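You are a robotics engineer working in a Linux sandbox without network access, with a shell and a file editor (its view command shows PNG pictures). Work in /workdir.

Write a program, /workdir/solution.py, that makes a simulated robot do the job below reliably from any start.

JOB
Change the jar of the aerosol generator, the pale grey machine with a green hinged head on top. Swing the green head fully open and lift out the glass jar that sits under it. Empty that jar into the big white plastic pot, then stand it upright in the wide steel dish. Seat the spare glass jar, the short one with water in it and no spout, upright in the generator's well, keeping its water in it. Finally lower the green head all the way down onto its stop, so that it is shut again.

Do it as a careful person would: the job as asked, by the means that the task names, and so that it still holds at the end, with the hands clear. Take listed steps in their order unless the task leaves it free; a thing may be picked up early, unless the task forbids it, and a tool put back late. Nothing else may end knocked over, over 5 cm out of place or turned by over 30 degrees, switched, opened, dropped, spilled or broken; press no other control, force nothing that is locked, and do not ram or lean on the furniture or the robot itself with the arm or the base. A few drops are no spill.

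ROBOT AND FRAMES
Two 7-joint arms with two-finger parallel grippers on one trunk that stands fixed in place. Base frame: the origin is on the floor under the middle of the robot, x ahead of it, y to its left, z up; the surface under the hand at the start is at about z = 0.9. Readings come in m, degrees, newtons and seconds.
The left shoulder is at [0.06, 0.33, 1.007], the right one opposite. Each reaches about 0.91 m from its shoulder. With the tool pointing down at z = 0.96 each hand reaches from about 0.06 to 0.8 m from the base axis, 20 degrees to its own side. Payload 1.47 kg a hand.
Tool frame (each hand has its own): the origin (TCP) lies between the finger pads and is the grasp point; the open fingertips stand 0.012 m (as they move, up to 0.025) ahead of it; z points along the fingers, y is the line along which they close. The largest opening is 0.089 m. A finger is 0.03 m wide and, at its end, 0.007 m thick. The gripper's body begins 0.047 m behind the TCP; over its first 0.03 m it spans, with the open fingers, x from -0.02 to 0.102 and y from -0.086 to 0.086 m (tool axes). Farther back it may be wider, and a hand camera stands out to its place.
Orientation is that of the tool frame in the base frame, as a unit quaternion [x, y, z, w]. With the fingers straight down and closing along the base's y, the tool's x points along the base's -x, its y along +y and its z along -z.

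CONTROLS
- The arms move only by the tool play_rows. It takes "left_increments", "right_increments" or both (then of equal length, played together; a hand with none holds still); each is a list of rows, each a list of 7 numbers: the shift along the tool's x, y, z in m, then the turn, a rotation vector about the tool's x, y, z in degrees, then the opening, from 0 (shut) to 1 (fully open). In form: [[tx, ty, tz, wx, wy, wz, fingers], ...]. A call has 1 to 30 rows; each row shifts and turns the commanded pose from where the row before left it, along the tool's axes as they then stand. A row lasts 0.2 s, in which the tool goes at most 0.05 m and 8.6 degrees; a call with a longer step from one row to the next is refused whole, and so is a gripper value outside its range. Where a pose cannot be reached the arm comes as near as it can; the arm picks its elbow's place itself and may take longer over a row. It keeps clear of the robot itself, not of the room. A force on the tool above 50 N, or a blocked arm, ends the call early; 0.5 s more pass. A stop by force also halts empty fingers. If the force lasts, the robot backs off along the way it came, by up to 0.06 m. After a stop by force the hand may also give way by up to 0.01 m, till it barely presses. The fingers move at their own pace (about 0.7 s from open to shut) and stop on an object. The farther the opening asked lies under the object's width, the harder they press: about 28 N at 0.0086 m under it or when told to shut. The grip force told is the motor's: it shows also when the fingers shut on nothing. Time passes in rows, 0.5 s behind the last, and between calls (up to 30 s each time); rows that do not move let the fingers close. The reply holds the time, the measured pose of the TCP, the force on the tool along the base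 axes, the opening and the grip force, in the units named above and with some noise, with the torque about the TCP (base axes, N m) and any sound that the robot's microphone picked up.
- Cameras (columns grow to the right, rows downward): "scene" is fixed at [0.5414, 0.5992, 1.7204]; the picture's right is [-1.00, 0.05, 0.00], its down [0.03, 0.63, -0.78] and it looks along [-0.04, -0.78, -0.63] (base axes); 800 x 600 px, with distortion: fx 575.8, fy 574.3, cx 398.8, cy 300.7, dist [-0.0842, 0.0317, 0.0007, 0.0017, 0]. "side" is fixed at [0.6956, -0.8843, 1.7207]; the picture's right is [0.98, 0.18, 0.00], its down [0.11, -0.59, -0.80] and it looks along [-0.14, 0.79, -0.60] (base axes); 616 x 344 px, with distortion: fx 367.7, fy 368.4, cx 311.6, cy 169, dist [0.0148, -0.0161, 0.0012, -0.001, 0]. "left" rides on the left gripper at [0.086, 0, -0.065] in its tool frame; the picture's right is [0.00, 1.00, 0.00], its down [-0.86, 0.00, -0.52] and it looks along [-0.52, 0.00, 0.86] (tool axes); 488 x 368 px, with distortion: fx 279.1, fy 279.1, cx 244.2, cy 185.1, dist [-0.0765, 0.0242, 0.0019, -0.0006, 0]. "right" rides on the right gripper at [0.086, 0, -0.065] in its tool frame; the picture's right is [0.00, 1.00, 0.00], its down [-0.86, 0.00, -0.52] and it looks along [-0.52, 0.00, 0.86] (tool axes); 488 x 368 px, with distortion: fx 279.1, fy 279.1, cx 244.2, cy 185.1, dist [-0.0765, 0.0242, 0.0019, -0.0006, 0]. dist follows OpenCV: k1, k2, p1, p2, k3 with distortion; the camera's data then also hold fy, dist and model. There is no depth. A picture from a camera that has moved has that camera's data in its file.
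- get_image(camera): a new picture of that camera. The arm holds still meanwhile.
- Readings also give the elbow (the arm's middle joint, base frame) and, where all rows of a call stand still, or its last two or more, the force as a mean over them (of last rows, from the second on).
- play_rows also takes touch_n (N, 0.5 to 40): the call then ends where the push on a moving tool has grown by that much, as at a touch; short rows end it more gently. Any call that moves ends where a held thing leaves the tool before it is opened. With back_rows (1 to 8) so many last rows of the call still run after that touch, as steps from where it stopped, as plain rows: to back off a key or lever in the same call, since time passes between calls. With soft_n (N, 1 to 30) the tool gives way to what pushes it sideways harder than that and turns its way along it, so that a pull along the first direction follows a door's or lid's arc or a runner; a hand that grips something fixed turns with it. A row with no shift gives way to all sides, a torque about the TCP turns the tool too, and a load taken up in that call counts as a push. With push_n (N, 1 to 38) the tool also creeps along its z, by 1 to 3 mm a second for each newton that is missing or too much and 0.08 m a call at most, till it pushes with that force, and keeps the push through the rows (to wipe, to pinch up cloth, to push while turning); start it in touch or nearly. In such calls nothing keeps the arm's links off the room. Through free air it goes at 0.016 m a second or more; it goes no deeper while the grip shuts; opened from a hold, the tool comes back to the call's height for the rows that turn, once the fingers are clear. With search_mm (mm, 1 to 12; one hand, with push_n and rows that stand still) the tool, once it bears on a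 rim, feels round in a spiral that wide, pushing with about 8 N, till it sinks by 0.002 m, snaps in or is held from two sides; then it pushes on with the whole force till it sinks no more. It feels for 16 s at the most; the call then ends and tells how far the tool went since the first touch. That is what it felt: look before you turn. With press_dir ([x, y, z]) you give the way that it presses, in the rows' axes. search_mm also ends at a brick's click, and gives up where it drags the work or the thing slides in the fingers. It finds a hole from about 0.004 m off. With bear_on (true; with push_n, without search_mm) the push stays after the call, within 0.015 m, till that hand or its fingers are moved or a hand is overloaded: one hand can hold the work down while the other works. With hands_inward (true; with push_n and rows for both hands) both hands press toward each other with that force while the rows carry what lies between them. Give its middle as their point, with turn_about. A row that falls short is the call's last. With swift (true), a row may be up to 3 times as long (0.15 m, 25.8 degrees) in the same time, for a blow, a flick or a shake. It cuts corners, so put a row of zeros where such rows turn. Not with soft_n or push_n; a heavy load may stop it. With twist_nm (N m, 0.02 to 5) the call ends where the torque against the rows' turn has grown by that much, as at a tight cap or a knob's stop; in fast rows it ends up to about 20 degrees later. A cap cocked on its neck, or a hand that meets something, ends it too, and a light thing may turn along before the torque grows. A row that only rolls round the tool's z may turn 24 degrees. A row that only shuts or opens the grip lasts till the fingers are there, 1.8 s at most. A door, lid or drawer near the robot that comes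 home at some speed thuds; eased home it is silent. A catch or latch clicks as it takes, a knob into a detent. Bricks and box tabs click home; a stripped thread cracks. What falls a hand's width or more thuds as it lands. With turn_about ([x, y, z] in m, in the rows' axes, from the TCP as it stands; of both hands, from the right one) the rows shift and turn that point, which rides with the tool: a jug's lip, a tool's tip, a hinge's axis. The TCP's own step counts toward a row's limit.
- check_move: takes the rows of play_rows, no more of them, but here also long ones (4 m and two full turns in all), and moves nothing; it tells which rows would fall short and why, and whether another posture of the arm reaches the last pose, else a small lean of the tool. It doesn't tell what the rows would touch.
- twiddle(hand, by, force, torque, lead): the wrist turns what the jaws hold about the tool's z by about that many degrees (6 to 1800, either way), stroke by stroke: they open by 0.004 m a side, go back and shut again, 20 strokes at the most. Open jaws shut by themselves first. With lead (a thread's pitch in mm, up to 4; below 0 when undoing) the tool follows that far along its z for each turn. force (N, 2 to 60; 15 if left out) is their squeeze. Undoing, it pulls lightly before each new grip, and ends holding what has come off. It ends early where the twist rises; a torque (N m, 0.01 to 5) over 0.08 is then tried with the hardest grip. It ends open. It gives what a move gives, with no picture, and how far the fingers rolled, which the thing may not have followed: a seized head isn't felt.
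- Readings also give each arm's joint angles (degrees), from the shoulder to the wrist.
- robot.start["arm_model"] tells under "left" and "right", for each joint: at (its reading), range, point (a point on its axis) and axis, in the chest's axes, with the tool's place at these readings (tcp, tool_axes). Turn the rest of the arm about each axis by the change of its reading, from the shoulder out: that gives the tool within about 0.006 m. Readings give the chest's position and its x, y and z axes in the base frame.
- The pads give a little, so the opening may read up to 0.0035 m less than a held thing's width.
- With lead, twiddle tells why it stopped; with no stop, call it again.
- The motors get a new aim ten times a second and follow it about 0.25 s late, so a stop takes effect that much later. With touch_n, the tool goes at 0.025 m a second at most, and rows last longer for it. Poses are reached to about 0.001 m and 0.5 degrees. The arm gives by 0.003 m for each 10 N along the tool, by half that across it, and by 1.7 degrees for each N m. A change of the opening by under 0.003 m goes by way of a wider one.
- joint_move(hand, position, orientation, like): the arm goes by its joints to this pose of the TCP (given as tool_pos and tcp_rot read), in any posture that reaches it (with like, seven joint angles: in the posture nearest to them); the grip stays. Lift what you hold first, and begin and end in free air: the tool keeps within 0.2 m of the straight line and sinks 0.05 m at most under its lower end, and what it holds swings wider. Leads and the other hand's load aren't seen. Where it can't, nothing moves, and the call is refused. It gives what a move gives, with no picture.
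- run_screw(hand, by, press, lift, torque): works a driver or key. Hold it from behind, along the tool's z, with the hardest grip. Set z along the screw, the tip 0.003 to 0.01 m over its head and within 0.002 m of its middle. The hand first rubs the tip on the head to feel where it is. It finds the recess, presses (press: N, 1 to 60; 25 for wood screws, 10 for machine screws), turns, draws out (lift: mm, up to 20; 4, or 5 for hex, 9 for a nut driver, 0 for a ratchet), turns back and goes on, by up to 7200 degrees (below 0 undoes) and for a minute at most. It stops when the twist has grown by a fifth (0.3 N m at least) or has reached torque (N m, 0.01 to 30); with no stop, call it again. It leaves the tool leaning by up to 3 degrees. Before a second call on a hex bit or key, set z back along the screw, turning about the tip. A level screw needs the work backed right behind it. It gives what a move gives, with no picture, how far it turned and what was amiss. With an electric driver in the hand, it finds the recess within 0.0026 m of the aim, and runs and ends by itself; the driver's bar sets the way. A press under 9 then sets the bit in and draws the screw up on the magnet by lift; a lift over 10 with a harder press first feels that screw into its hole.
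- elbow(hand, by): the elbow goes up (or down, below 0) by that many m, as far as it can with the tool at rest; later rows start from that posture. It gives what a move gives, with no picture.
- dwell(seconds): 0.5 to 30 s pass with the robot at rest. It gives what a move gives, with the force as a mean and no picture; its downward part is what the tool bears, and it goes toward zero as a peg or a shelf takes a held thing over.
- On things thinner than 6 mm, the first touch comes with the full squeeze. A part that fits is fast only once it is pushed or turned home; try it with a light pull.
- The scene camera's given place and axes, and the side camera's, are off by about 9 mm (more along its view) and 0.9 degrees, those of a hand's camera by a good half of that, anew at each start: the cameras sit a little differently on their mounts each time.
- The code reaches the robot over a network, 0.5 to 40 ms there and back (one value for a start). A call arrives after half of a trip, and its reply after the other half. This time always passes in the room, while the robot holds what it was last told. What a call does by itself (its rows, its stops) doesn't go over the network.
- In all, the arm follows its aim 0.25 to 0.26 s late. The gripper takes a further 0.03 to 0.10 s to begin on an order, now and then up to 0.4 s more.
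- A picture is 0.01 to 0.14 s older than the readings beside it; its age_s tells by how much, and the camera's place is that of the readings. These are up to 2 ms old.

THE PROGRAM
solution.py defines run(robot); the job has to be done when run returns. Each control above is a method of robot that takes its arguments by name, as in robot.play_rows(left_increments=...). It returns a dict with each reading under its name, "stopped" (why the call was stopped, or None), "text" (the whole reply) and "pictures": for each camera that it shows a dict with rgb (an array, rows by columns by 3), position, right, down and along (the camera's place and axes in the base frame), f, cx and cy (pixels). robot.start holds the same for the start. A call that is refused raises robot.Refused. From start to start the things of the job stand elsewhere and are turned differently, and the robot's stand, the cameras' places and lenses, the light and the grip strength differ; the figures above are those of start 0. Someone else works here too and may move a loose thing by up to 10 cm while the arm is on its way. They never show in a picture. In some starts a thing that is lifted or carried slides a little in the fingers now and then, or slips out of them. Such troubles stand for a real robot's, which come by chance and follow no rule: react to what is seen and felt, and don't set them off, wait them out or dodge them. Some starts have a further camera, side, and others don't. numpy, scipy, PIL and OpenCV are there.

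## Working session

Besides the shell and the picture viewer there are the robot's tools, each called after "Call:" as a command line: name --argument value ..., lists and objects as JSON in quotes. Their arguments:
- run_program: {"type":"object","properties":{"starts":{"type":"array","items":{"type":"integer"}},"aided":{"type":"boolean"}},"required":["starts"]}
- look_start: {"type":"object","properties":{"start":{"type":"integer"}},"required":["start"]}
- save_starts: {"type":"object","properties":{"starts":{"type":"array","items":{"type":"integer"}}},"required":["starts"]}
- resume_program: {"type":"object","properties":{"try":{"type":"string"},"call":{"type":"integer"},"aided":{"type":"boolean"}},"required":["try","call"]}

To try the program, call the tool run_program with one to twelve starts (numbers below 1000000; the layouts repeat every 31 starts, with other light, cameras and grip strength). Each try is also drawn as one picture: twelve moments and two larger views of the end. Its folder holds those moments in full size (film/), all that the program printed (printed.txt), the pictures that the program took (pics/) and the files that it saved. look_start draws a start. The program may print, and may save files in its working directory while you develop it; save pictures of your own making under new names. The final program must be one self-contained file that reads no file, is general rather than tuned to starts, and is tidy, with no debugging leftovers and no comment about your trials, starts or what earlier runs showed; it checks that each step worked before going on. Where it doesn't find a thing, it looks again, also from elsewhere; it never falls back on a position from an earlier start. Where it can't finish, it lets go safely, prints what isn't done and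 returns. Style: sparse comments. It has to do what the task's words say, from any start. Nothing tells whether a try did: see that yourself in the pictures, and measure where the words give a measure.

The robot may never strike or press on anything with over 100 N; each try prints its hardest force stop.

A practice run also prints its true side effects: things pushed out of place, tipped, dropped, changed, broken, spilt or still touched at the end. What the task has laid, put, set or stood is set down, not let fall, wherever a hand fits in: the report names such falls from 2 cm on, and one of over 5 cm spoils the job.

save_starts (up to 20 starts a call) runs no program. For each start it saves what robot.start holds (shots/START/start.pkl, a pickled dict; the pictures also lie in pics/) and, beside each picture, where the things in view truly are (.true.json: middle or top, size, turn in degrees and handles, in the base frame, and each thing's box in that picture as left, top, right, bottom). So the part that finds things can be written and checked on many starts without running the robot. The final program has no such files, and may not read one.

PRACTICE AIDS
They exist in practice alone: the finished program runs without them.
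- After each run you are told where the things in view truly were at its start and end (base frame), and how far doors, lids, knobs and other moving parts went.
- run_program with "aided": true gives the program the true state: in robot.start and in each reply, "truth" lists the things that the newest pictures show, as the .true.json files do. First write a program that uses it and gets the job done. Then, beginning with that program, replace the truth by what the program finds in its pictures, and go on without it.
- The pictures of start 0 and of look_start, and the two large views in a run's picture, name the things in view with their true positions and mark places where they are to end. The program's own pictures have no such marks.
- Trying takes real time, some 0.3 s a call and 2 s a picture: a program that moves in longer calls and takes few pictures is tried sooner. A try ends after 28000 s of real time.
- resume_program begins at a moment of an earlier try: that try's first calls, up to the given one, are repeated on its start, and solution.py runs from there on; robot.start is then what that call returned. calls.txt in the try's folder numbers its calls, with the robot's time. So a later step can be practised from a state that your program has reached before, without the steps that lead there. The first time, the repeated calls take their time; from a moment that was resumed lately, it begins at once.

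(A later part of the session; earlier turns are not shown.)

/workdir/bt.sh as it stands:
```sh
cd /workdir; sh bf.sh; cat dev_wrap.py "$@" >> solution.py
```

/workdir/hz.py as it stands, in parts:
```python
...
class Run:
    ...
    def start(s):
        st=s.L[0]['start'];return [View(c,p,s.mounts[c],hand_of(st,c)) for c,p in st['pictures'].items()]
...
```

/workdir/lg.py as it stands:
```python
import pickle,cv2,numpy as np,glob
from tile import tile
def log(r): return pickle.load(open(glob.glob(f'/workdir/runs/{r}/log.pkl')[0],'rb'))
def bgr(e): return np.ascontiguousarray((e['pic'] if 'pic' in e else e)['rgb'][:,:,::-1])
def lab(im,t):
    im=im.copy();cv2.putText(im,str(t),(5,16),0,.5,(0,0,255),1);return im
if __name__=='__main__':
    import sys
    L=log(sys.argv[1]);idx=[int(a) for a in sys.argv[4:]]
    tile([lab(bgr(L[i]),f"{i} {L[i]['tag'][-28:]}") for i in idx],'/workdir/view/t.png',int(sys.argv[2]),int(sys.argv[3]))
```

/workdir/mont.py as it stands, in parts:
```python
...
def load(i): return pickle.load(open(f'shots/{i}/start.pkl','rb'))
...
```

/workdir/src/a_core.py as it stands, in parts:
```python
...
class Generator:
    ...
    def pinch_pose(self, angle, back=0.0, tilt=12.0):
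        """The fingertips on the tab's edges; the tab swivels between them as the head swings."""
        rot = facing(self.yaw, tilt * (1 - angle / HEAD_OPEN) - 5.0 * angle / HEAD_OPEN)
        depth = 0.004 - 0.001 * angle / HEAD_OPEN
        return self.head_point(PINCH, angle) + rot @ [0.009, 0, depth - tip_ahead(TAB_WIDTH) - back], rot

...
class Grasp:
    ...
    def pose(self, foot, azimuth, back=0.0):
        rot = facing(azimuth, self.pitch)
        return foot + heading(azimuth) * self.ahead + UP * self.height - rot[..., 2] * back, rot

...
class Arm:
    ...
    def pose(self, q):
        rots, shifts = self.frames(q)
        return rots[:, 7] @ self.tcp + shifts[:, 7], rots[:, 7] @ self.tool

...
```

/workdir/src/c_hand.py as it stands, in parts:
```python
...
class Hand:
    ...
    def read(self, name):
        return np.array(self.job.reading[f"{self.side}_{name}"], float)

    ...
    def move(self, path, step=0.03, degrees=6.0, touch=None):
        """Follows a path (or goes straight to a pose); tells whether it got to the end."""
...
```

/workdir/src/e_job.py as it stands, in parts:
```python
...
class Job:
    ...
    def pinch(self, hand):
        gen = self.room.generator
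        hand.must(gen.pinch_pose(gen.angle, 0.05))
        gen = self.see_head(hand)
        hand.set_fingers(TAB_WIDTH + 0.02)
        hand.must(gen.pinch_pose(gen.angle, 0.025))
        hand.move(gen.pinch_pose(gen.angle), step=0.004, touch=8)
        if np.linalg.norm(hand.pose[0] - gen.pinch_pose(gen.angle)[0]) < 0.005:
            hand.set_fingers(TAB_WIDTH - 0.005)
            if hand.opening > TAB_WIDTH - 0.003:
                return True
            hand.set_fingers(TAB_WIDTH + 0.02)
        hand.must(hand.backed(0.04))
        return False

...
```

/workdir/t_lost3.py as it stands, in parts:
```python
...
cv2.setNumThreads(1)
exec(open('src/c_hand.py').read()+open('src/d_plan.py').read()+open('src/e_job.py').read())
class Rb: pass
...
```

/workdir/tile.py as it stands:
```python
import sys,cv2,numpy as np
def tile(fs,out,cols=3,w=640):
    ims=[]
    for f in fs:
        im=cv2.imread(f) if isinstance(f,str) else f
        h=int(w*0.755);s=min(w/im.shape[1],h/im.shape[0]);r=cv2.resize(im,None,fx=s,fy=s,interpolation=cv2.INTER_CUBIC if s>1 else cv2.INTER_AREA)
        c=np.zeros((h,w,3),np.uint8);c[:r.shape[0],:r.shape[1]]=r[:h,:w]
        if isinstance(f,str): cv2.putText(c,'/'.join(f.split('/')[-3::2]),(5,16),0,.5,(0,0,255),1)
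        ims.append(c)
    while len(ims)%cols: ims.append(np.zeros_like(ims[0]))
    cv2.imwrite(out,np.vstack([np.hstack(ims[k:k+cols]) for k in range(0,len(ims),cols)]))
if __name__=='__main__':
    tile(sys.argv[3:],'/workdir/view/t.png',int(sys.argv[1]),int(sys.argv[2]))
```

```bash
cd /workdir && python lg.py 042_start256 3 488 43 44 45 46 47 48; python - <<'E'
import pickle,numpy as np
L=pickle.load(open('runs/042_start256/log.pkl','rb'))
for i in (43,44,45,46,47):
    r=L[i]['reading'];print(i,r['left_joint angles'],r['left_tool_pos'],r['left_tcp_rot'],r['left_elbow'])
print(L[44]['truth']['generator head'])
E
sed -n 170,182p runs/042_start256/calls.txt
```

```text
43 [17.2, 16.2, 26.8, 89.4, -106.7, 46.1, 106.5] [0.6759, -0.0413, 1.2331] [0.726, 0.004, 0.688, -0.002] [0.1752, 0.2705, 1.2745]
44 [18.5, 29.4, 23.7, 73.0, -119.2, 44.5, 110.0] [0.751, -0.0388, 1.2487] [0.677, 0.005, 0.736, -0.001] [0.2271, 0.2513, 1.2423]
45 [18.2, 15.7, 25.4, 89.6, -106.2, 45.5, 106.5] [0.6743, -0.041, 1.2348] [0.726, 0.003, 0.688, -0.001] [0.1683, 0.2707, 1.2738]
46 [17.9, 13.0, 26.1, 92.6, -101.4, 45.2, 104.4] [0.6579, -0.0401, 1.2266] [0.745, 0.005, 0.667, 0.0] [0.1602, 0.2743, 1.281]
47 [18.7, 22.2, 23.6, 81.4, -114.3, 44.6, 109.4] [0.715, -0.0396, 1.2491] [0.693, 0.001, 0.721, 0.0] [0.1999, 0.26, 1.26]
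{'name': 'generator head', 'centre': [0.807, -0.04, 1.159], 'handles': [[0.825, -0.04, 1.243]], 'moves': 'turns', 'axis': [0.0, 1.0, 0.0], 'pivot': [0.794, -0.04, 1.09], 'now': 100.0, 'shut_open': [0.0, 100.0], 'held': False}
170 348.1 s play_rows
171 348.9 s elbow
172 349.0 s get_image
173 350.8 s play_rows
174 350.8 s get_image
175 352.4 s play_rows
176 353.2 s play_rows
177 355.7 s play_rows
178 356.6 s play_rows
179 358.6 s play_rows
180 360.3 s play_rows
181 360.4 s get_image
182 363.0 s play_rows
```

View /workdir/view/t.png

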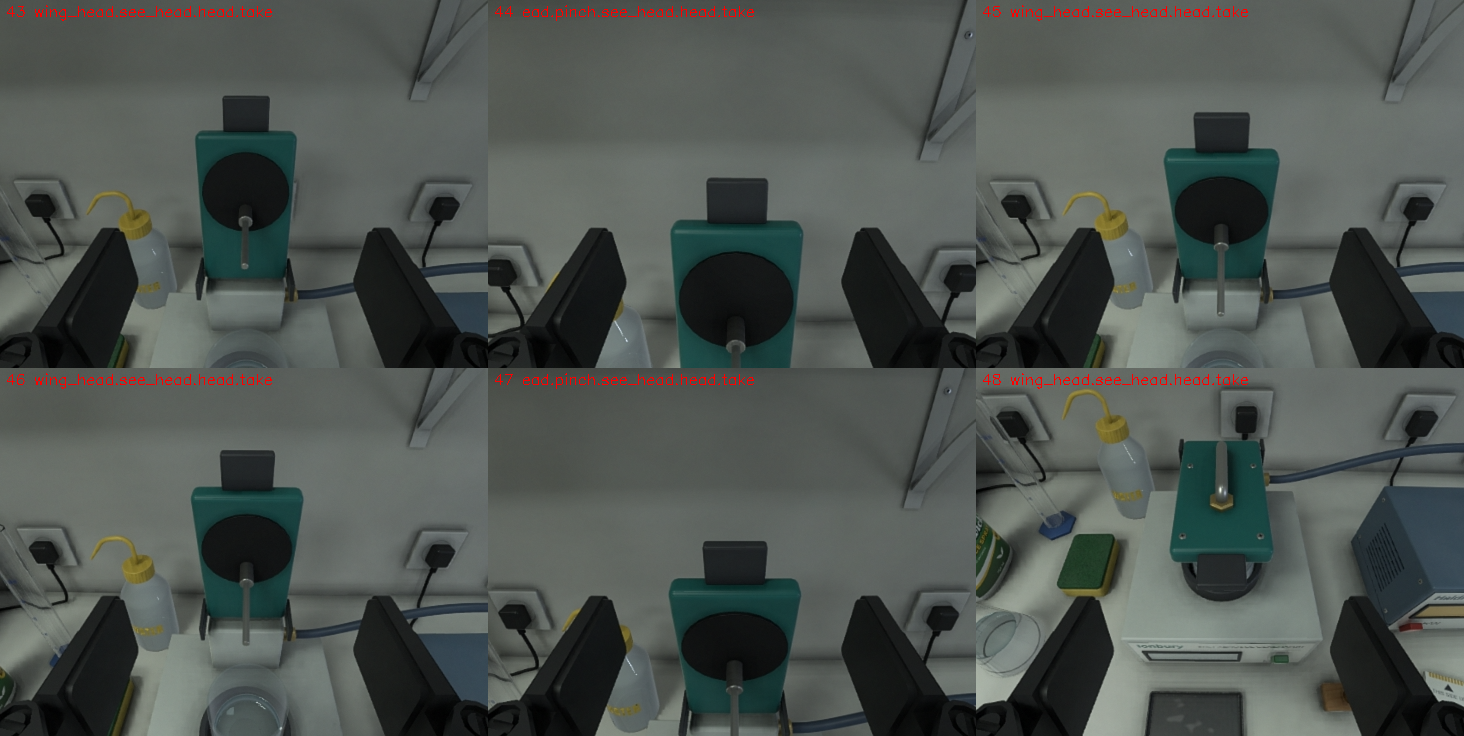

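```bash
cd /workdir && cat > e8.py <<'E'
def run(robot):
    def show(t,r): print(t,r['time_s'],r['left_tool_pos'],r['left_tcp_rot'],r['left_ft_force'],r['left_joint angles'],r.get('stopped'))
    show('start',robot.start); print(robot.start.get('text'))
    for k in range(3): show('dwell',robot.dwell(seconds=0.5))
    for k in range(2): show('zero',robot.play_rows(left_increments=[[0,0,0,0,0,0,.632]]*3))
    show('fw',robot.play_rows(left_increments=[[0,0,0.005,0,0,0,.632]]*1))
    show('dwell',robot.dwell(seconds=0.5))
E
cp e8.py solution.py
```

```text
(no output)
```

Call:
resume_program --try "042_start256" --call 173 --aided true

```text
start 256: the program ran to its end; ended at 358 s after 7 calls; force stops 0; side effects: none; picture: runs/043_start256/film.png
truly, at the start (base frame, m): generator head middle [0.724, -0.04, 1.091], turned to -0.0 degrees (shut 0.0, open 100.0); generator jar middle [0.705, -0.04, 1.039], turned -90.0 degrees; waste water pot middle [0.233, -0.448, 0.965], turned -3.0 degrees; steel parts dish middle [0.251, 0.062, 0.921], turned 95.0 degrees; spare jar middle [0.535, 0.117, 0.939], turned -167.0 degrees; well of the generator top [0.705, -0.04, 1.0], turned -90.0 degrees
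truly, at the end (base frame, m): generator head middle [0.807, -0.04, 1.159], turned to 100.0 degrees (shut 0.0, open 100.0); generator jar middle [0.251, 0.062, 0.953], turned 89.0 degrees; waste water pot middle [0.233, -0.448, 0.965], turned -3.0 degrees; steel parts dish middle [0.251, 0.062, 0.921], turned 95.0 degrees; spare jar middle [0.707, -0.042, 1.039], turned 150.0 degrees; well of the generator top [0.705, -0.04, 1.0], turned -90.0 degrees; box of nitrile gloves middle [0.88, -0.02, 1.443], turned -90.0 degrees; pen pot middle [0.88, -0.2, 1.459], turned -90.0 degrees; aerosol generator middle [0.725, -0.04, 0.988], turned -90.0 degrees; pen middle [0.879, -0.208, 1.474], turned -91.0 degrees; aerosol generator plug middle [0.988, -0.08, 1.02], turned -90.0 degrees; lab bottle middle [0.88, 0.168, 1.478], turned -69.0 degrees; generator switch middle [0.614, -0.104, 0.951], turned to -12.0 degrees (shut -12.0, open 12.0); wash bottle middle [0.9, 0.129, 1.005], turned -90.0 degrees; empty flask middle [0.88, -0.31, 1.482], turned -90.0 degrees; aerosol generator cord middle [0.923, -0.062, 0.922]
truly, parts that move: generator head turns from 0 (shut) to 100 (open) degrees: -0 at the start, -0 to 100 on the way, 100 at the end; cleaner spray trigger turns from 0 (shut) to 20 (open) degrees: -0 at the start, -0 to -0 on the way, -0 at the end; generator switch turns from -12 (shut) to 12 (open) degrees: -12 at the start, -12 to -12 on the way, -12 at the end; lab oven heat dial turns from 0 (shut) to 270 (open) degrees: 0 at the start, 0 to 0 on the way, 0 at the end; lab oven door turns from 0 (shut) to 110 (open) degrees: 0 at the start, 0 to 0 on the way, 0 at the end; lab balance tare button slides from 0 (shut) to 2 (open) mm: -0 at the start, -0 to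 -0 on the way, -0 at the end; fan speed dial turns from -120 (shut) to 120 (open) degrees: -120 at the start, -120 to -120 on the way, -120 at the end; fan switch turns from -12 (shut) to 12 (open) degrees: -12 at the start, -12 to -12 on the way, -12 at the end
start 350.8 [0.7508, -0.039, 1.2486] [0.677, 0.005, 0.736, -0.001] [0.0, -0.5, 0.8] [18.5, 29.4, 23.7, 73.0, -119.2, 44.5, 110.0] None
time_s: 350.8
left_tool_pos: [0.7508, -0.039, 1.2486]
left_tcp_rot: [0.677, 0.005, 0.736, -0.001]
left_ft_force: [0.0, -0.5, 0.8]
left_wrist_torque: [0.03, 0.03, -0.01]
left_opening: 0.0884
left_grip_force: 0.1
left_joint angles: [18.5, 29.4, 23.7, 73.0, -119.2, 44.5, 110.0]
left_elbow: [0.2317, 0.2503, 1.2407]
right_tool_pos: [0.1542, -0.5951, 1.2995]
right_tcp_rot: [0.817, -0.575, 0.034, 0.029]
right_ft_force: [0.0, -0.1, 0.2]
right_wrist_torque: [-0.01, 0.0, -0.03]
right_opening: 0.089
right_grip_force: 0.0
right_joint angles: [-168.5, 38.0, 147.6, 80.1, -30.1, 126.6, 35.1]
right_elbow: [-0.0775, -0.3882, 1.2639]
left joints allow a turn about the tool's z of: [290.0, -70.0]
chest position: [0.0002, -0.0002, 1.0069]
chest axes: [[1.0, 0.0, 0.0], [0.0, 1.0, 0.0], [0.0, 0.0, 1.0]]
dwell 351.8 [0.7507, -0.0387, 1.2484] [0.677, 0.005, 0.736, -0.002] [0.4, -0.1, 0.2] [18.5, 29.3, 23.7, 73.1, -119.2, 44.4, 110.1] None
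dwell 352.9 [0.7507, -0.0387, 1.2483] [0.677, 0.005, 0.736, -0.001] [-0.2, 0.6, -0.6] [18.5, 29.3, 23.7, 73.1, -119.2, 44.4, 110.1] None
dwell 353.9 [0.7507, -0.0387, 1.2483] [0.677, 0.006, 0.736, -0.002] [-0.1, -0.1, 0.1] [18.5, 29.3, 23.7, 73.1, -119.2, 44.4, 110.1] None
zero 355.4 [0.7518, -0.0387, 1.2483] [0.677, 0.006, 0.736, -0.002] [-1.1, -0.1, 0.6] [18.5, 29.6, 23.7, 72.8, -119.2, 44.4, 109.9] None
zero 356.5 [0.7518, -0.0386, 1.2484] [0.677, 0.005, 0.736, -0.001] [0.5, 0.1, 0.4] [18.5, 29.6, 23.7, 72.8, -119.2, 44.4, 109.9] None
fw 357.3 [0.7562, -0.0392, 1.2478] [0.677, 0.005, 0.736, -0.001] [1.0, 0.0, -0.4] [18.6, 30.5, 23.7, 71.6, -119.2, 44.1, 109.5] None
dwell 358.3 [0.7561, -0.0391, 1.248] [0.677, 0.005, 0.736, -0.001] [1.7, 1.3, -0.5] [18.6, 30.5, 23.7, 71.6, -119.2, 44.1, 109.5] None
```

```bash
cd /workdir && cat > e8.py <<'E'
def run(robot):
    def show(t,r): print(t,r['time_s'],r['left_tool_pos'],r['left_tcp_rot'],r['left_ft_force'],r['left_joint angles'],r.get('stopped'))
    show('start',robot.start); print([l for l in robot.start.get('text').split('\n') if not l.startswith(('left_','right_','chest','time'))])
    for k in range(2): show('dwell',robot.dwell(seconds=0.5))
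E
cp e8.py solution.py
```

```text
(no output)
```

Call:
resume_program --try "042_start256" --call 176

```text
start 256: the program ran to its end; ended at 355 s after 2 calls; force stops 0; side effects: none; picture: runs/044_start256/film.png
truly, at the start (base frame, m): generator head middle [0.724, -0.04, 1.091], turned to -0.0 degrees (shut 0.0, open 100.0); generator jar middle [0.705, -0.04, 1.039], turned -90.0 degrees; waste water pot middle [0.233, -0.448, 0.965], turned -3.0 degrees; steel parts dish middle [0.251, 0.062, 0.921], turned 95.0 degrees; spare jar middle [0.535, 0.117, 0.939], turned -167.0 degrees; well of the generator top [0.705, -0.04, 1.0], turned -90.0 degrees
truly, at the end (base frame, m): generator head middle [0.807, -0.04, 1.159], turned to 100.0 degrees (shut 0.0, open 100.0); generator jar middle [0.251, 0.062, 0.953], turned 89.0 degrees; waste water pot middle [0.233, -0.448, 0.965], turned -3.0 degrees; steel parts dish middle [0.251, 0.062, 0.921], turned 95.0 degrees; spare jar middle [0.707, -0.042, 1.039], turned 150.0 degrees; well of the generator top [0.705, -0.04, 1.0], turned -90.0 degrees; box of nitrile gloves middle [0.88, -0.02, 1.443], turned -90.0 degrees; pen pot middle [0.88, -0.2, 1.459], turned -90.0 degrees; aerosol generator middle [0.725, -0.04, 0.988], turned -90.0 degrees; pen middle [0.879, -0.208, 1.474], turned -91.0 degrees; aerosol generator plug middle [0.988, -0.08, 1.02], turned -90.0 degrees; lab bottle middle [0.88, 0.168, 1.478], turned -69.0 degrees; wash bottle middle [0.9, 0.129, 1.005], turned -90.0 degrees; generator switch middle [0.614, -0.104, 0.951], turned to -12.0 degrees (shut -12.0, open 12.0); aerosol generator cord middle [0.923, -0.062, 0.922]; empty flask middle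 [0.88, -0.31, 1.482], turned -90.0 degrees
truly, parts that move: generator head turns from 0 (shut) to 100 (open) degrees: -0 at the start, -0 to 100 on the way, 100 at the end; generator switch turns from -12 (shut) to 12 (open) degrees: -12 at the start, -12 to -12 on the way, -12 at the end
start 353.2 [0.7765, -0.0403, 1.2479] [0.676, 0.006, 0.737, -0.001] [-0.6, -0.7, 1.6] [18.9, 35.2, 23.5, 64.8, -119.1, 42.6, 107.1] None
["left joints allow a turn about the tool's z of: [280.0, -70.0]"]
dwell 354.2 [0.7777, -0.0394, 1.2462] [0.677, 0.006, 0.736, -0.002] [0.8, 0.2, -0.7] [18.9, 35.3, 23.5, 64.9, -119.2, 42.5, 107.1] None
dwell 355.2 [0.7778, -0.0394, 1.2461] [0.677, 0.005, 0.736, -0.001] [0.2, -0.2, 1.0] [18.9, 35.3, 23.5, 64.9, -119.2, 42.5, 107.1] None
```

Call:
resume_program --try "042_start256" --call 177

```text
start 256: the program ran to its end; ended at 358 s after 2 calls; force stops 0; side effects: gen head is still touched; picture: runs/045_start256/film.png
truly, at the start (base frame, m): generator head middle [0.724, -0.04, 1.091], turned to -0.0 degrees (shut 0.0, open 100.0); generator jar middle [0.705, -0.04, 1.039], turned -90.0 degrees; waste water pot middle [0.233, -0.448, 0.965], turned -3.0 degrees; steel parts dish middle [0.251, 0.062, 0.921], turned 95.0 degrees; spare jar middle [0.535, 0.117, 0.939], turned -167.0 degrees; well of the generator top [0.705, -0.04, 1.0], turned -90.0 degrees
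truly, at the end (base frame, m): generator head middle [0.807, -0.04, 1.159], turned to 100.0 degrees (shut 0.0, open 100.0); generator jar middle [0.251, 0.062, 0.953], turned 89.0 degrees; waste water pot middle [0.233, -0.448, 0.965], turned -3.0 degrees; steel parts dish middle [0.251, 0.062, 0.921], turned 95.0 degrees; spare jar middle [0.707, -0.042, 1.039], turned 150.0 degrees; well of the generator top [0.705, -0.04, 1.0], turned -90.0 degrees; box of nitrile gloves middle [0.88, -0.02, 1.443], turned -90.0 degrees; pen pot middle [0.88, -0.2, 1.459], turned -90.0 degrees; aerosol generator plug middle [0.988, -0.08, 1.02], turned -90.0 degrees; pen middle [0.879, -0.208, 1.474], turned -91.0 degrees; aerosol generator middle [0.725, -0.04, 0.988], turned -90.0 degrees; lab bottle middle [0.88, 0.168, 1.478], turned -69.0 degrees; wash bottle middle [0.9, 0.129, 1.005], turned -90.0 degrees; aerosol generator cord middle [0.923, -0.062, 0.922]; generator switch middle [0.614, -0.104, 0.951], turned to -12.0 degrees (shut -12.0, open 12.0); empty flask middle [0.88, -0.31, 1.482], turned -90.0 degrees
truly, parts that move: generator head turns from 0 (shut) to 100 (open) degrees: -0 at the start, -0 to 100 on the way, 100 at the end; generator switch turns from -12 (shut) to 12 (open) degrees: -12 at the start, -12 to -12 on the way, -12 at the end
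start 355.7 [0.8013, -0.0403, 1.2425] [0.677, 0.005, 0.736, -0.001] [0.0, -0.4, 1.1] [19.5, 41.4, 23.4, 56.2, -118.7, 40.6, 103.8] None
["left joints allow a turn about the tool's z of: [280.0, -70.0]"]
dwell 356.7 [0.8013, -0.0403, 1.2425] [0.677, 0.005, 0.736, -0.001] [0.5, 0.0, 0.5] [19.5, 41.4, 23.4, 56.3, -118.7, 40.6, 103.8] None
dwell 357.8 [0.8013, -0.0403, 1.2425] [0.677, 0.005, 0.736, -0.001] [-0.8, -0.2, 0.7] [19.5, 41.4, 23.4, 56.3, -118.7, 40.6, 103.8] None
```

```bash
cd /workdir && grep -l "pinch" runs/*/printed.txt | wc -l; grep -H "pinch" runs/0[2-4]*/printed.txt | cut -c1-170 | tail -30; ls runs/*/log.pkl | wc -l; cat dev_aim.py; cat > t_pe.py <<'E'
import glob,pickle,numpy as np
exec(open('src/a_core.py').read())
E=[]
for f in sorted(glob.glob('runs/03[3-9]*/log.pkl')+glob.glob('runs/042*/log.pkl')):
    L=pickle.load(open(f,'rb'))
    for e in L[1:]:
        if 'pinch.see_head' in e['tag']:
            g=Generator(e['gen']['well'],e['gen']['yaw'],e['gen']['angle'])
            d=(np.array(e['reading'][e['cam']+'_tool_pos'])-g.pinch_pose(g.angle,.05)[0])*1e3
            E.append((np.linalg.norm(d),f.split('/')[1],e['n'],e['cam'],round(g.angle),d.round(1).tolist()))
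a=np.array([e[0] for e in E]);print(len(a),np.percentile(a,[50,75,90,97,100]).round(1))
for e in sorted(E)[-10:]:print(e[1:])
E
python t_pe.py
```

```text
9
runs/027_start134/printed.txt:FAKE after pinch 190
runs/042_start256/printed.txt:  pinch 178 False 0.0565 [ 0.5 -1.   5.4]
126

AIM=open('aim.txt','w')
def _w(name):
    o=getattr(Hand,name)
    def w(h,*a,**k):
        r=o(h,*a,**k);p,rot=h.pose
        print(h.job.robot.n,h.side[0],name,stack()[-40:],mm(p-h.aim[0]),np.degrees(rotvec(rot@h.aim[1].T)).round(2).tolist(),r,file=AIM,flush=True);return r
    setattr(Hand,name,w)
for _n in('move','raise_elbow','set_fingers'): _w(_n)
92 [1.3 1.9 2.3 3.5 5.7]
('036_start239', 65, 'right', 0, [1.2, 2.0, -0.0])
('035_start225', 65, 'left', 0, [2.3, 0.4, -0.8])
('033_start213', 170, 'left', 99, [-0.6, -1.2, 2.3])
('036_start232', 166, 'left', 100, [1.7, 1.6, 1.2])
('034_start222', 166, 'left', 99, [0.9, 0.1, -2.9])
('035_start230', 65, 'left', 0, [-0.8, -1.8, 2.5])
('039_start1005', 65, 'left', 0, [0.3, -0.1, 3.4])
('042_start256', 65, 'left', 0, [1.5, -1.3, 3.0])
('035_start227', 65, 'right', 0, [-1.5, -2.8, 1.9])
('042_start256', 174, 'left', 100, [-0.5, 1.3, 5.5])
```

```bash
cd /workdir && cp -r src src_bak_ctx8 && python - <<'E'
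p='src/e_job.py';s=open(p).read()
old="""        hand.move(gen.pinch_pose(gen.angle), step=0.004, touch=8)
        if np.linalg.norm(hand.pose[0] - gen.pinch_pose(gen.angle)[0]) < 0.005:
"""
new="""        goal = gen.pinch_pose(gen.angle)
        if hand.move(goal, step=0.004, touch=8) and np.linalg.norm(hand.pose[0] - goal[0]) > 0.0025:
            hand.move(goal, step=0.004, touch=8)
        if np.linalg.norm(hand.pose[0] - goal[0]) < 0.005:
"""
assert old in s
open(p,'w').write(s.replace(old,new))
E
cat dev_moved.py; cat src/b3_eyes.py; sh bt.sh
```

```text
_gb=Job.survey
def gb(j):
    first=j.room.clutter is None;_gb(j)
    if not first: return
    rng=np.random.default_rng(int(j.room.feet[POT][0]*1e4))
    for n in (POT,DISH,SPARE):
        for _ in range(200):
            f=j.room.feet[n]+heading(rng.uniform(0,360))*.09
            if j.room.distance((f+UP*.08)[None],(n,))[0]>SIZES[n][0]*.9 and f[0]>j.room.generator.well[0]-.51: j.room.feet[n]=f;print('faked',n,f-j.robot.foot(n));break
Job.survey=gb


# ---------------------------------------------------------------- looking

class Eyes:
    # The support that a thing needs where it is expected, and how many times as much it needs elsewhere.
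    SURE = {POT: 0.15, DISH: 0.16, OLD: 0.33, SPARE: 0.33}
    FAIRLY, CLEARLY = 1.15, 1.4
    LOOKALIKE = {OLD: SPARE, SPARE: OLD, POT: DISH, DISH: POT}

    def __init__(self, job):
        self.job, self.room, self.rng = job, job.room, job.rng
        pictures = job.robot.start["pictures"]
        self.mounts = {camera: np.zeros(6) for camera in pictures}
        self.start_views = [self.view(camera, picture) for camera, picture in pictures.items()]
        self.calibrated = False
        self.axes = dict.fromkeys(SIZES, np.eye(3))

    def view(self, camera, picture):
        hands = {hand.side: (hand.pose, hand.opening) for hand in self.job.hands}
        view = View(camera, picture, self.mounts[camera], hands.get(camera))
        for hand in self.job.hands:
            view.mask_balls(hand.balls())
        return view

    def take(self, camera):
        return self.view(camera, self.job.robot.get_image(camera=camera)["pictures"][camera])

    def take_fixed(self):
        return [self.take(camera) for camera in self.mounts if camera not in SIDES]

    def water(self, name):
        return None if name == OLD and self.job.emptied else WATER_LEVEL

    def spot_generator(self, views):
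        middle, fit = max(map(spot_head, views), key=lambda spot: spot[1])
        if fit > 0.35:
            self.room.generator = Generator([middle[0] - PLATE[:, 0].mean(), middle[1], TABLE + WELL_H], 0.0)
        return fit > 0.35

    def locate_generator(self, views):
        middles = [middle for middle, fit in map(spot_head, views) if fit > 0.4]
        if not middles:
            return False
        gen = self.room.generator
        gen.well[:2] = np.median(middles, 0) - [PLATE[:, 0].mean(), 0]
        gen, (on_head, _) = fit_generator(views, gen, np.array([0.02, 0.02, 0.0001, 5, 3]), (8, 4, 2.5, 2))
        if on_head > 60:
            self.room.generator, self.room.feet[OLD], self.calibrated = gen, gen.well, True
        return on_head > 60

    def survey(self, views, seen_closely):
        """Finds the things of the job and the clutter in pictures from all round; gives what didn't show."""
        room = self.room
        # The pot and the dish partly fit each other's rims, so they are picked as a pair.
        pair = max(product(self.on_table(POT, views), self.on_table(DISH, views)),
                   key=lambda two: two[0][0] + two[1][0] - (np.linalg.norm(two[0][1] - two[1][1]) < 0.1))
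        for name, (score, foot) in zip((POT, DISH), pair):
            if score < self.SURE[name] * (self.FAIRLY if name in seen_closely else self.CLEARLY):
                return name
            room.feet[name] = foot
        # The jars look alike, so the one whose place is known has to be accounted for first.
        for name in sorted((OLD, SPARE), key=lambda jar: jar not in room.feet):
            foot = room.feet.get(name)
            covered = foot is not None and in_well(foot) and room.generator.angle < HEAD_OPEN / 2
            if not (covered or foot is not None and self.near(name, views) or self.anywhere(name, views)):
                return name
        room.set_clutter(clutter_heights(views, room.generator, room.feet))
        return None

    def on_table(self, name, views):
        middle = vec(*self.room.generator.point([-0.25, 0, 0])[:2], TABLE)
        return candidates(name, views, middle, (0.28, 0.66), self.rng, 5, water=self.water(name))

    def credible(self, name, score, foot):
        """Not the place of its lookalike, nor, unless it shows clearly, that of something else."""
        other = self.room.feet.get(self.LOOKALIKE[name])
        if other is not None and np.linalg.norm(foot - other) < 0.05:
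            return False
        return (score > 1.8 * self.SURE[name] or self.room.clutter is None
                or self.room.distance((foot + UP * 0.06)[None], (name, "head"))[0] > 0.015)

    def anywhere(self, name, views):
        """Looks for a jar on the table, in the dish and in the well, whose ring hides much of it."""
        feet, water, needed = self.room.feet, self.water(name), self.CLEARLY * self.SURE[name]
        found = self.on_table(name, views)
        dish, well = feet[DISH] + UP * DISH_FLOOR, self.room.generator.well
        for place, reach, hidden in ((dish, 0.04, 0.0), (well, 0.004, 0.17)):
            score, foot = candidates(name, views, place, (reach, reach), self.rng, 1, water=water)[0]
            found.append((score + hidden, foot))
        found = [(score, foot, np.eye(3)) for score, foot in found if self.credible(name, score, foot)]
        if not any(score > needed + 0.08 or score > needed and in_well(foot) for score, foot, _ in found):
            # With a lean allowed more things fit, so such a fit has to be better.
            fits = [fit_leaning(name, views, foot, self.rng, water) for _, foot, _ in found]
            found += [(score - 0.1, foot, axes) for score, foot, axes in fits]
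        for score, foot, axes in sorted(found, key=lambda item: -item[0]):
            if score > needed and axes[2, 2] > np.cos(np.radians(25)):
                feet[name], self.axes[name] = foot, axes
                return True
        return False

    def near(self, name, views):
        """Looks for a thing at and round its last place."""
        sure, look = self.SURE[name], dict(axes=self.axes[name], water=self.water(name))
        best, place = candidates(name, views, self.room.feet[name], (0.004, 0.004), self.rng, 1, **look)[0]
        if best < self.CLEARLY * sure:
            for score, foot in candidates(name, views, self.room.feet[name], (0.12, 0.12), self.rng, **look):
                if score > max(self.FAIRLY * sure, best + 0.04) and self.credible(name, score, foot):
                    best, place = score, foot
        if best > sure:
            self.room.feet[name] = place
        return best > sure

    def find(self, name, hand):
        views = [self.take(hand.side)]
        if hand.grasp:
            self.held(hand, views[0])
            views += self.take_fixed()
        return self.near(name, views)

    def head(self, hand):
        view, gen = self.take(hand.side), self.room.generator
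        angle, spread = head_angle(view, gen), np.array([0.0015, 0.0015, 0.0007, 0.4, 3])
        fits = [fit_generator([view], Generator(gen.well, gen.yaw, angle + off), spread, (5, 2.5, 2))
                for off in (0, -4, 4)]
        gen, (on_head, _) = max(fits, key=lambda fit: fit[1][0])
        if on_head > 15:
            self.room.generator = gen
        return on_head > 15

    def well(self, hand):
        gen = self.room.generator
        gen.well = vec(*gen.well[:2], TABLE + WELL_H)
        spread = np.array([0.003, 0.003, 0.0002, 0.3, 0.1])
        gen, (_, on_ring) = fit_generator([self.take(hand.side)], gen, spread, (5, 2.5, 2))
        if on_ring > 25:
            self.room.generator = gen
        return self.room.generator.well

    def held(self, hand, view=None, standing=False):
        """Sees how the jar sits in the fingers."""
        grasp, rim, _ = fit_held(view or self.take(hand.side), hand.pose, hand.grasp, self.rng, standing)
        if rim > 0.3:
            hand.grasp = grasp

    def shows_water(self, hand):
        return fit_held(self.take(hand.side), hand.pose, hand.grasp, self.rng, False)[2] > 0.55
```

Call:
run_program --starts '[256,252,253]' --aided true

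```text
start 256: the program ran to its end; ended at 466 s after 223 calls; force stops 0; side effects: none; picture: runs/046_start256/film.png
truly, at the start (base frame, m): generator head middle [0.724, -0.04, 1.091], turned to -0.0 degrees (shut 0.0, open 100.0); generator jar middle [0.705, -0.04, 1.039], turned -90.0 degrees; waste water pot middle [0.233, -0.448, 0.965], turned -3.0 degrees; steel parts dish middle [0.251, 0.062, 0.921], turned 95.0 degrees; spare jar middle [0.535, 0.117, 0.939], turned -167.0 degrees; well of the generator top [0.705, -0.04, 1.0], turned -90.0 degrees
truly, at the end (base frame, m): generator head middle [0.724, -0.04, 1.091], turned to -0.0 degrees (shut 0.0, open 100.0); generator jar middle [0.251, 0.062, 0.953], turned -31.0 degrees; waste water pot middle [0.233, -0.448, 0.965], turned -3.0 degrees; steel parts dish middle [0.251, 0.062, 0.921], turned 95.0 degrees; spare jar middle [0.705, -0.04, 1.039], turned 178.0 degrees; well of the generator top [0.705, -0.04, 1.0], turned -90.0 degrees
truly, parts that move: generator head turns from 0 (shut) to 100 (open) degrees: -0 at the start, -0 to 100 on the way, -0 at the end; cleaner spray trigger turns from 0 (shut) to 20 (open) degrees: -0 at the start, -0 to -0 on the way, -0 at the end; generator switch turns from -12 (shut) to 12 (open) degrees: -12 at the start, -12 to -12 on the way, -12 at the end; lab oven heat dial turns from 0 (shut) to 270 (open) degrees: 0 at the start, 0 to 0 on the way, 0 at the end; lab oven door turns from 0 (shut) to 110 (open) degrees: 0 at the start, 0 to 0 on the way, 0 at the end; lab balance tare button slides from 0 (shut) to 2 (open) mm: -0 at the start, -0 to -0 on the way, -0 at the end; fan speed dial turns from -120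 (shut) to 120 (open) degrees: -120 at the start, -120 to -120 on the way, -120 at the end; fan switch turns from -12 (shut) to 12 (open) degrees: -12 at the start, -12 to -12 on the way, -12 at the end
reach 96 right 4.9 [0.6, 0.8, 0.8, 0.6] pit30 pic-10 pou-120 asi-13 dow46
  held 104 [-0.9, -0.1, -2.1] h 98 tilt 0/0
reach 116 right 6.3 [0.8, 1.0, 0.9, 0.1] pit29 pic-9 pou-116 asi43 dow50
onward 126 5.1 [0.6, 1.0, 0.8, 0.4] pit30 pou-121 asi-11 dow42
onward 143 3.9 [0.6, 1.0, 0.4, 0.3] pit27 dow45
cpu 123 pics 51

start 252: the program ran to its end; ended at 390 s after 197 calls; force stops 0; side effects: none; picture: runs/046_start252/film.png
truly, at the start (base frame, m): generator head middle [0.724, -0.04, 1.091], turned to -0.0 degrees (shut 0.0, open 100.0); generator jar middle [0.705, -0.04, 1.039], turned -90.0 degrees; waste water pot middle [0.278, -0.476, 0.965], turned 105.0 degrees; steel parts dish middle [0.269, -0.053, 0.921], turned -10.0 degrees; spare jar middle [0.549, 0.13, 0.939], turned -25.0 degrees; well of the generator top [0.705, -0.04, 1.0], turned -90.0 degrees; cleaner spray trigger middle [0.713, 0.33, 1.125], turned to -0.0 degrees (shut 0.0, open 20.0); beaker middle [0.5, 0.25, 0.947], turned -90.0 degrees; salt pot middle [0.52, 0.36, 0.93], turned -90.0 degrees; weighing dish middle [0.48, 0.465, 0.912], turned -90.0 degrees; flask of salt water middle [0.64, 0.24, 0.972], turned -90.0 degrees; lab balance tare button middle [0.662, 0.48, 0.961], slid to -0.0 (shut 0.0, open 0.002); lab balance side door middle [0.78, 0.438, 1.092], slid to 0.0 (shut 0.0, open 0.108); cleaner spray middle [0.75, 0.33, 1.035], turned 0.0 degrees; stirring spoon middle [0.54, 0.61, 0.907], turned -83.0 degrees
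truly, at the end (base frame, m): generator head middle [0.724, -0.04, 1.091], turned to -0.0 degrees (shut 0.0, open 100.0); generator jar middle [0.27, -0.055, 0.953], turned -8.0 degrees; waste water pot middle [0.278, -0.476, 0.965], turned 105.0 degrees; steel parts dish middle [0.269, -0.053, 0.921], turned -10.0 degrees; spare jar middle [0.706, -0.04, 1.039], turned -51.0 degrees; well of the generator top [0.705, -0.04, 1.0], turned -90.0 degrees
truly, parts that move: generator head turns from 0 (shut) to 100 (open) degrees: -0 at the start, -0 to 100 on the way, -0 at the end; cleaner spray trigger turns from 0 (shut) to 20 (open) degrees: -0 at the start, -0 to -0 on the way, -0 at the end; lab balance tare button slides from 0 (shut) to 2 (open) mm: -0 at the start, -0 to -0 on the way, -0 at the end; lab balance side door slides from 0 (shut) to 108 (open) mm: 0 at the start, 0 to 0 on the way, 0 at the end; generator switch turns from -12 (shut) to 12 (open) degrees: -12 at the start, -12 to -12 on the way, -12 at the end; fan speed dial turns from -120 (shut) to 120 (open) degrees: -120 at the start, -120 to -120 on the way, -120 at the end; fan switch turns from -12 (shut) to 12 (open) degrees: -12 at the start, -12 to -12 on the way, -12 at the end
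cpu 80 pics 46

start 253: the program ran to its end; ended at 345 s after 190 calls; force stops 0; side effects: none; picture: runs/046_start253/film.png
truly, at the start (base frame, m): generator head middle [0.824, 0.16, 1.091], turned to -0.0 degrees (shut 0.0, open 100.0); generator jar middle [0.805, 0.16, 1.039], turned -90.0 degrees; waste water pot middle [0.419, -0.165, 0.965], turned -91.0 degrees; steel parts dish middle [0.384, 0.103, 0.921], turned -25.0 degrees; spare jar middle [0.558, 0.319, 0.939], turned 95.0 degrees; well of the generator top [0.805, 0.16, 1.0], turned -90.0 degrees; absolute filter middle [0.595, -0.31, 0.95], turned -86.0 degrees; coarse filter middle [0.615, -0.405, 0.95], turned -99.0 degrees; clogged filter middle [0.62, -0.22, 0.95], turned -77.0 degrees
truly, at the end (base frame, m): generator head middle [0.824, 0.16, 1.091], turned to -0.0 degrees (shut 0.0, open 100.0); generator jar middle [0.385, 0.103, 0.953], turned -76.0 degrees; waste water pot middle [0.419, -0.165, 0.965], turned -91.0 degrees; steel parts dish middle [0.384, 0.103, 0.921], turned -25.0 degrees; spare jar middle [0.805, 0.16, 1.039], turned 69.0 degrees; well of the generator top [0.805, 0.16, 1.0], turned -90.0 degrees
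truly, parts that move: generator head turns from 0 (shut) to 100 (open) degrees: -0 at the start, -0 to 100 on the way, -0 at the end; cleaner spray trigger turns from 0 (shut) to 20 (open) degrees: -0 at the start, -0 to -0 on the way, -0 at the end; generator switch turns from -12 (shut) to 12 (open) degrees: -12 at the start, -12 to -12 on the way, -12 at the end; fan speed dial turns from -120 (shut) to 120 (open) degrees: -120 at the start, -120 to -120 on the way, -120 at the end; fan switch turns from -12 (shut) to 12 (open) degrees: -12 at the start, -12 to -12 on the way, -12 at the end; second drawer slides from 0 (shut) to 475 (open) mm: 0 at the start, 0 to 0 on the way, 0 at the end
cpu 67 pics 46
```

```bash
cd /workdir; cat src/d_plan.py; sed -n 338,356p src/a_core.py; cat t_pm.py
```

```text
# ---------------------------------------------------------------- ways of doing each step

class Planner:
    POUR_TILT = 118.0
    STAND_OFF = 0.09

    def __init__(self, job):
        self.job, self.room, self.rng = job, job.room, job.rng

    def plans(self, hand, count, other_parked, **choices):
        other = self.job.other(hand)
        others = np.r_[other.balls(other.PARKED if other_parked and not other.parked else None), MAST_BALLS]
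        choices = {name: np.broadcast_to(v, (count,) + np.shape(v)[1:]) for name, v in choices.items()}
        return Plans(hand.arm, self.room, others, np.tile(hand.q, (count, 1)), **choices)

    def travel(self, hand, goal, count, descent=0.0, other_parked=True, **choices):
        """Ways to the goal poses by a random waypoint, with the elbow raised there and over the goal."""
        entry = np.broadcast_to(goal[0] + UP * descent, (count, 3)), np.broadcast_to(goal[1], (count, 3, 3))
        p, rot = line(hand.aim, entry)(0.5)
        noise = self.rng.normal(size=(count, 5)) * self.rng.uniform(0, 1, (count, 1))
        p[:, 2] = np.maximum(p[:, 2], self.rng.uniform(1.12, 1.3, count))
        via = (p + noise[:, :3] * [0.1, 0.12, 0.03],
               turn(UP, noise[:, 3] * 150) @ rot @ turn([0, 1, 0], noise[:, 4] * 35))
        plans = self.plans(hand, count, other_parked, descent=descent, **choices)
        plans.choices.update({"via": via[0], "via axes": via[1], "entry": entry[0], "entry axes": entry[1]})
        plans.follow(line(hand.aim, via), 1.8, leaving=True)
        plans.keep(count * 2 // 3)
        plans.raise_elbow()
        plans.follow(line((plans["via"], plans["via axes"]), (plans["entry"], plans["entry axes"])), 1.8)
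        plans.keep(count // 3)
        plans.raise_elbow()
        entry = plans["entry"], plans["entry axes"]
        plans.follow(line(entry, (entry[0] - UP * descent, entry[1])))
        return plans

    def park(self, hand):
        plans = self.travel(hand, hand.arm.pose(hand.PARKED[None]), 240, other_parked=False)
        plans.extra += 0.3 * np.linalg.norm(plans.q - hand.PARKED, axis=1)
        return plans.best()

    def unwind(self, hand):
        """A way to some free pose in which the joints are less wound up."""
        count = 600
        share = self.rng.uniform(0.3, 1.0, (count, 1))
        places, axes = hand.arm.pose(hand.q + (hand.PARKED - hand.q) * share + self.rng.normal(0, 0.3, (count, 7)))
        places[:, 2] = np.maximum(places[:, 2], 1.2)
        plans = self.travel(hand, (places, axes), count, other_parked=False)
        plans.extra += np.linalg.norm(plans.q - hand.PARKED, axis=1)
        return plans.best()

    def view(self, hand, place, azimuth, pitch):
        count = 300
        off = self.rng.normal(size=(count, 4)) * self.rng.uniform(0, 1, (count, 1))
        pose = place + off[:, :3] * [0.04, 0.04, 0.02], facing(azimuth + off[:, 3] * 12, pitch)
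        plans = self.travel(hand, pose, count, other_parked=False, off=np.linalg.norm(off, axis=1))
        plans.extra += 0.5 * plans["off"]
        return plans.best()

    def view_of(self, hand, foot):
        count = 600
        rot = facing(self.rng.uniform(-180, 180, count), self.rng.uniform(45, 85, count))
        return self.travel(hand, (foot + UP * 0.03 - rot[..., 2] * 0.33, rot), count, other_parked=False).best()

    def head(self, stop, hand, chosen=None):
        gen = self.room.generator
        view, near = gen.view_pose(gen.angle), gen.pinch_pose(gen.angle, 0.05)
        plans = self.plans(hand, 1, False) if chosen else self.travel(hand, view, 300)
        for path in (line(view, near), line(near, gen.pinch_pose(gen.angle)), gen.swing(gen.angle, stop),
                     line(gen.pinch_pose(stop), gen.view_pose(stop))):
            plans.follow(path, ignore=("head",))
        return plans.best()

    def errand(self, name, hand, chosen=None):
        """Picking up a jar and all that is still to do with it; with `chosen`, by that grasp from close by."""
        gen, foot = self.room.generator, self.room.feet[name]
        near = (name, DISH) if np.linalg.norm(foot - self.room.feet[DISH]) < DISH_R else (name,)
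        if chosen:
            plans = self.plans(hand, 1, False, pick=chosen["pick"], pitch=chosen["pitch"])
            plans.follow(line(hand.aim, Grasp(chosen["pitch"]).pose(foot, chosen["pick"], 0.1)), leaving=True)
        else:
            count = 1200
            pick = gen.yaw + self.rng.uniform(-1, 1, count) * (38 if in_well(foot) else 160)
            pitch = self.rng.uniform(25, 36, count)
            plans = self.travel(hand, Grasp(pitch).pose(foot, pick, 0.1), count, 0.1, pick=pick, pitch=pitch)
        grasp = Grasp(plans["pitch"])
        plans.follow(line(grasp.pose(foot, plans["pick"], 0.1), grasp.pose(foot, plans["pick"])), ignore=near)
        plans.extra += 0.002 * (plans["pitch"] - 31) ** 2
        plans.keep(100)
        plans.choices.update(foot=np.tile(foot, (len(plans.q), 1)), azimuth=plans["pick"])
        self.carry(plans, foot + UP * CLEAR, plans["pick"], name, low=True)
        self.carry(plans, gen.door(plans["pick"]) if in_well(foot) else above(foot), plans["pick"], name, low=True)
        plans.keep(50)
        return self.onward(plans, name)

    def holding(self, hand):
        return self.plans(hand, 1, False, pitch=hand.grasp.pitch, foot=hand.foot[None], azimuth=hand.azimuth)

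    def onward(self, plans, name):
        if name == SPARE:
            return self.seat(plans, name)
        if not self.job.emptied:
            self.pour(plans, self.room.feet[POT])
        return self.set_down(plans, self.room.feet[DISH] + UP * DISH_FLOOR, name)

    def carry(self, plans, foot, azimuth, *ignore, low=False):
        foot = np.broadcast_to(foot, plans["foot"].shape)
        path = Grasp(plans["pitch"]).carry(plans["foot"], plans["azimuth"], foot, azimuth)
        plans.follow(path, ignore=ignore, loaded=True if low else "clear")
        plans.choices.update(foot=foot, azimuth=azimuth)

    def pour(self, plans, pot):
        count = plans.branch(900)
        plans.choices.update(pour=plans["azimuth"] + self.rng.uniform(-150, 150, count),
                             aside=self.rng.uniform(-75, 75, count))
        self.carry(plans, above(pot, plans["pour"], self.STAND_OFF + JAR_R), plans["pour"], OLD)
        plans.keep(400)
        plans.raise_elbow(ignore=(OLD,), loaded=True)
        self.carry(plans, pour_foot(pot, plans["pour"], plans["aside"]), plans["pour"], OLD, low=True)
        for a, b in ((0.0, self.POUR_TILT), (self.POUR_TILT, 0.0)):
            grasp = Grasp(plans["pitch"])
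            plans.follow(lambda t: grasp.pouring(pot, plans["pour"], plans["aside"], a + (b - a) * t),
                         ignore=(OLD,), loaded=True)
            plans.keep(40)
        self.carry(plans, above(plans["foot"]), plans["pour"], OLD, low=True)

    def set_down(self, plans, place, name):
        count = plans.branch(560)
        plans.choices["down"] = plans["azimuth"] + self.rng.uniform(-170, 170, count)
        self.carry(plans, above(place, plans["down"], self.STAND_OFF), plans["down"], name)
        plans.keep(200)
        plans.raise_elbow(ignore=(name,), loaded=True)
        self.carry(plans, above(place), plans["down"], name)
        self.carry(plans, place, plans["down"], name, DISH, low=True)
        grasp = Grasp(plans["pitch"])
        left = grasp.pose(place, plans["down"], 0.1)
        plans.follow(line(grasp.pose(place, plans["down"]), left), ignore=(name, DISH))
        plans.follow(line(left, (left[0] + UP * 0.07, left[1])), ignore=(name, DISH))
        return plans.best()

    def seat(self, plans, name):
        gen = self.room.generator
        count = plans.branch(400)
        azimuth = plans.choices["seat"] = gen.yaw + self.rng.uniform(-40, 40, count)
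        self.carry(plans, gen.door(azimuth), azimuth, name)
        plans.raise_elbow(ignore=(name,), loaded=True)
        self.carry(plans, gen.well + UP * CLEAR, azimuth, name, low=True)
        self.carry(plans, gen.well, azimuth, name, low=True)
        grasp = Grasp(plans["pitch"])
        plans.follow(line(grasp.pose(gen.well, azimuth), grasp.pose(gen.well, azimuth, 0.1)), ignore=(name,))
        return plans.best()
                top = points[..., 2] - foot[2] - height
                d = np.minimum(d, np.hypot(np.maximum(side, 0), np.maximum(top, 0))
                               + np.minimum(np.maximum(side, top), 0))
        return d


class Plans:
    """Candidate ways of doing a move, each followed through the arm model and given a cost."""
    TOO_COSTLY = 8.0

    def __init__(self, arm, room, others, q, **choices):
        self.arm, self.room, self.others = arm, room, others
        self.q = q
        self.choices = choices
        self.worst = np.zeros((len(q), 4))
        self.extra = np.zeros(len(q))

    def __getitem__(self, name):
        return self.choices[name]
"""planner margins on real clutter maps: python t_pm.py part nparts"""
from hz import *
cv2.setNumThreads(1)
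exec(open('src/c_hand.py').read()+open('src/d_plan.py').read()+open('src/e_job.py').read())
class Eyes:
    def __init__(s,j): pass
class Rb: pass
part,parts=int(sys.argv[1]),int(sys.argv[2]);out=[]
for r in [r for r in RUNS if int(r[:3])>=22 and r[:3] not in('032','040')][::-1][part::parts]:
    R=Run(r);rb=Rb();rb.start=R.L[0]['start'];j=Job(rb);j.reading=dict(rb.start);room=j.room;room.generator=g=Generator(R.W,0)
    for h in j.hands:
        j.reading[h.side+'_joint angles']=np.degrees(h.PARKED);p,rot=h.arm.pose(h.PARKED[None]);h.aim=p[0],rot[0];h.parked=True
    hands=[h for h in j.hands if np.linalg.norm((R.W-h.arm.shoulder)[:2])<.86]
    room.feet={n:R.foot(1,n) for n in NAMES};V=R.survey()+[v for v in R.start() if v.hand]
    H=clutter_heights(V,g,room.feet);np.save(f'runs/{r}/heights.npy',H);room.set_clutter(H);del V
    best=lambda f:min((f(h) for h in hands),key=lambda b:b['cost'])
    B=[best(lambda h:j.planner.head(100.,h))];g.angle=100
    B.append(best(lambda h:j.planner.errand(OLD,h)));room.feet[OLD]=room.feet[DISH]+UP*.014;j.emptied=True
    B.append(best(lambda h:j.planner.errand(SPARE,h)))
    out.append((r,int(r.split('start')[1])%31,[(b['cost'],*b['worst']) for b in B]));pickle.dump(out,open(f'view/pm_{part}.pkl','wb'))
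```

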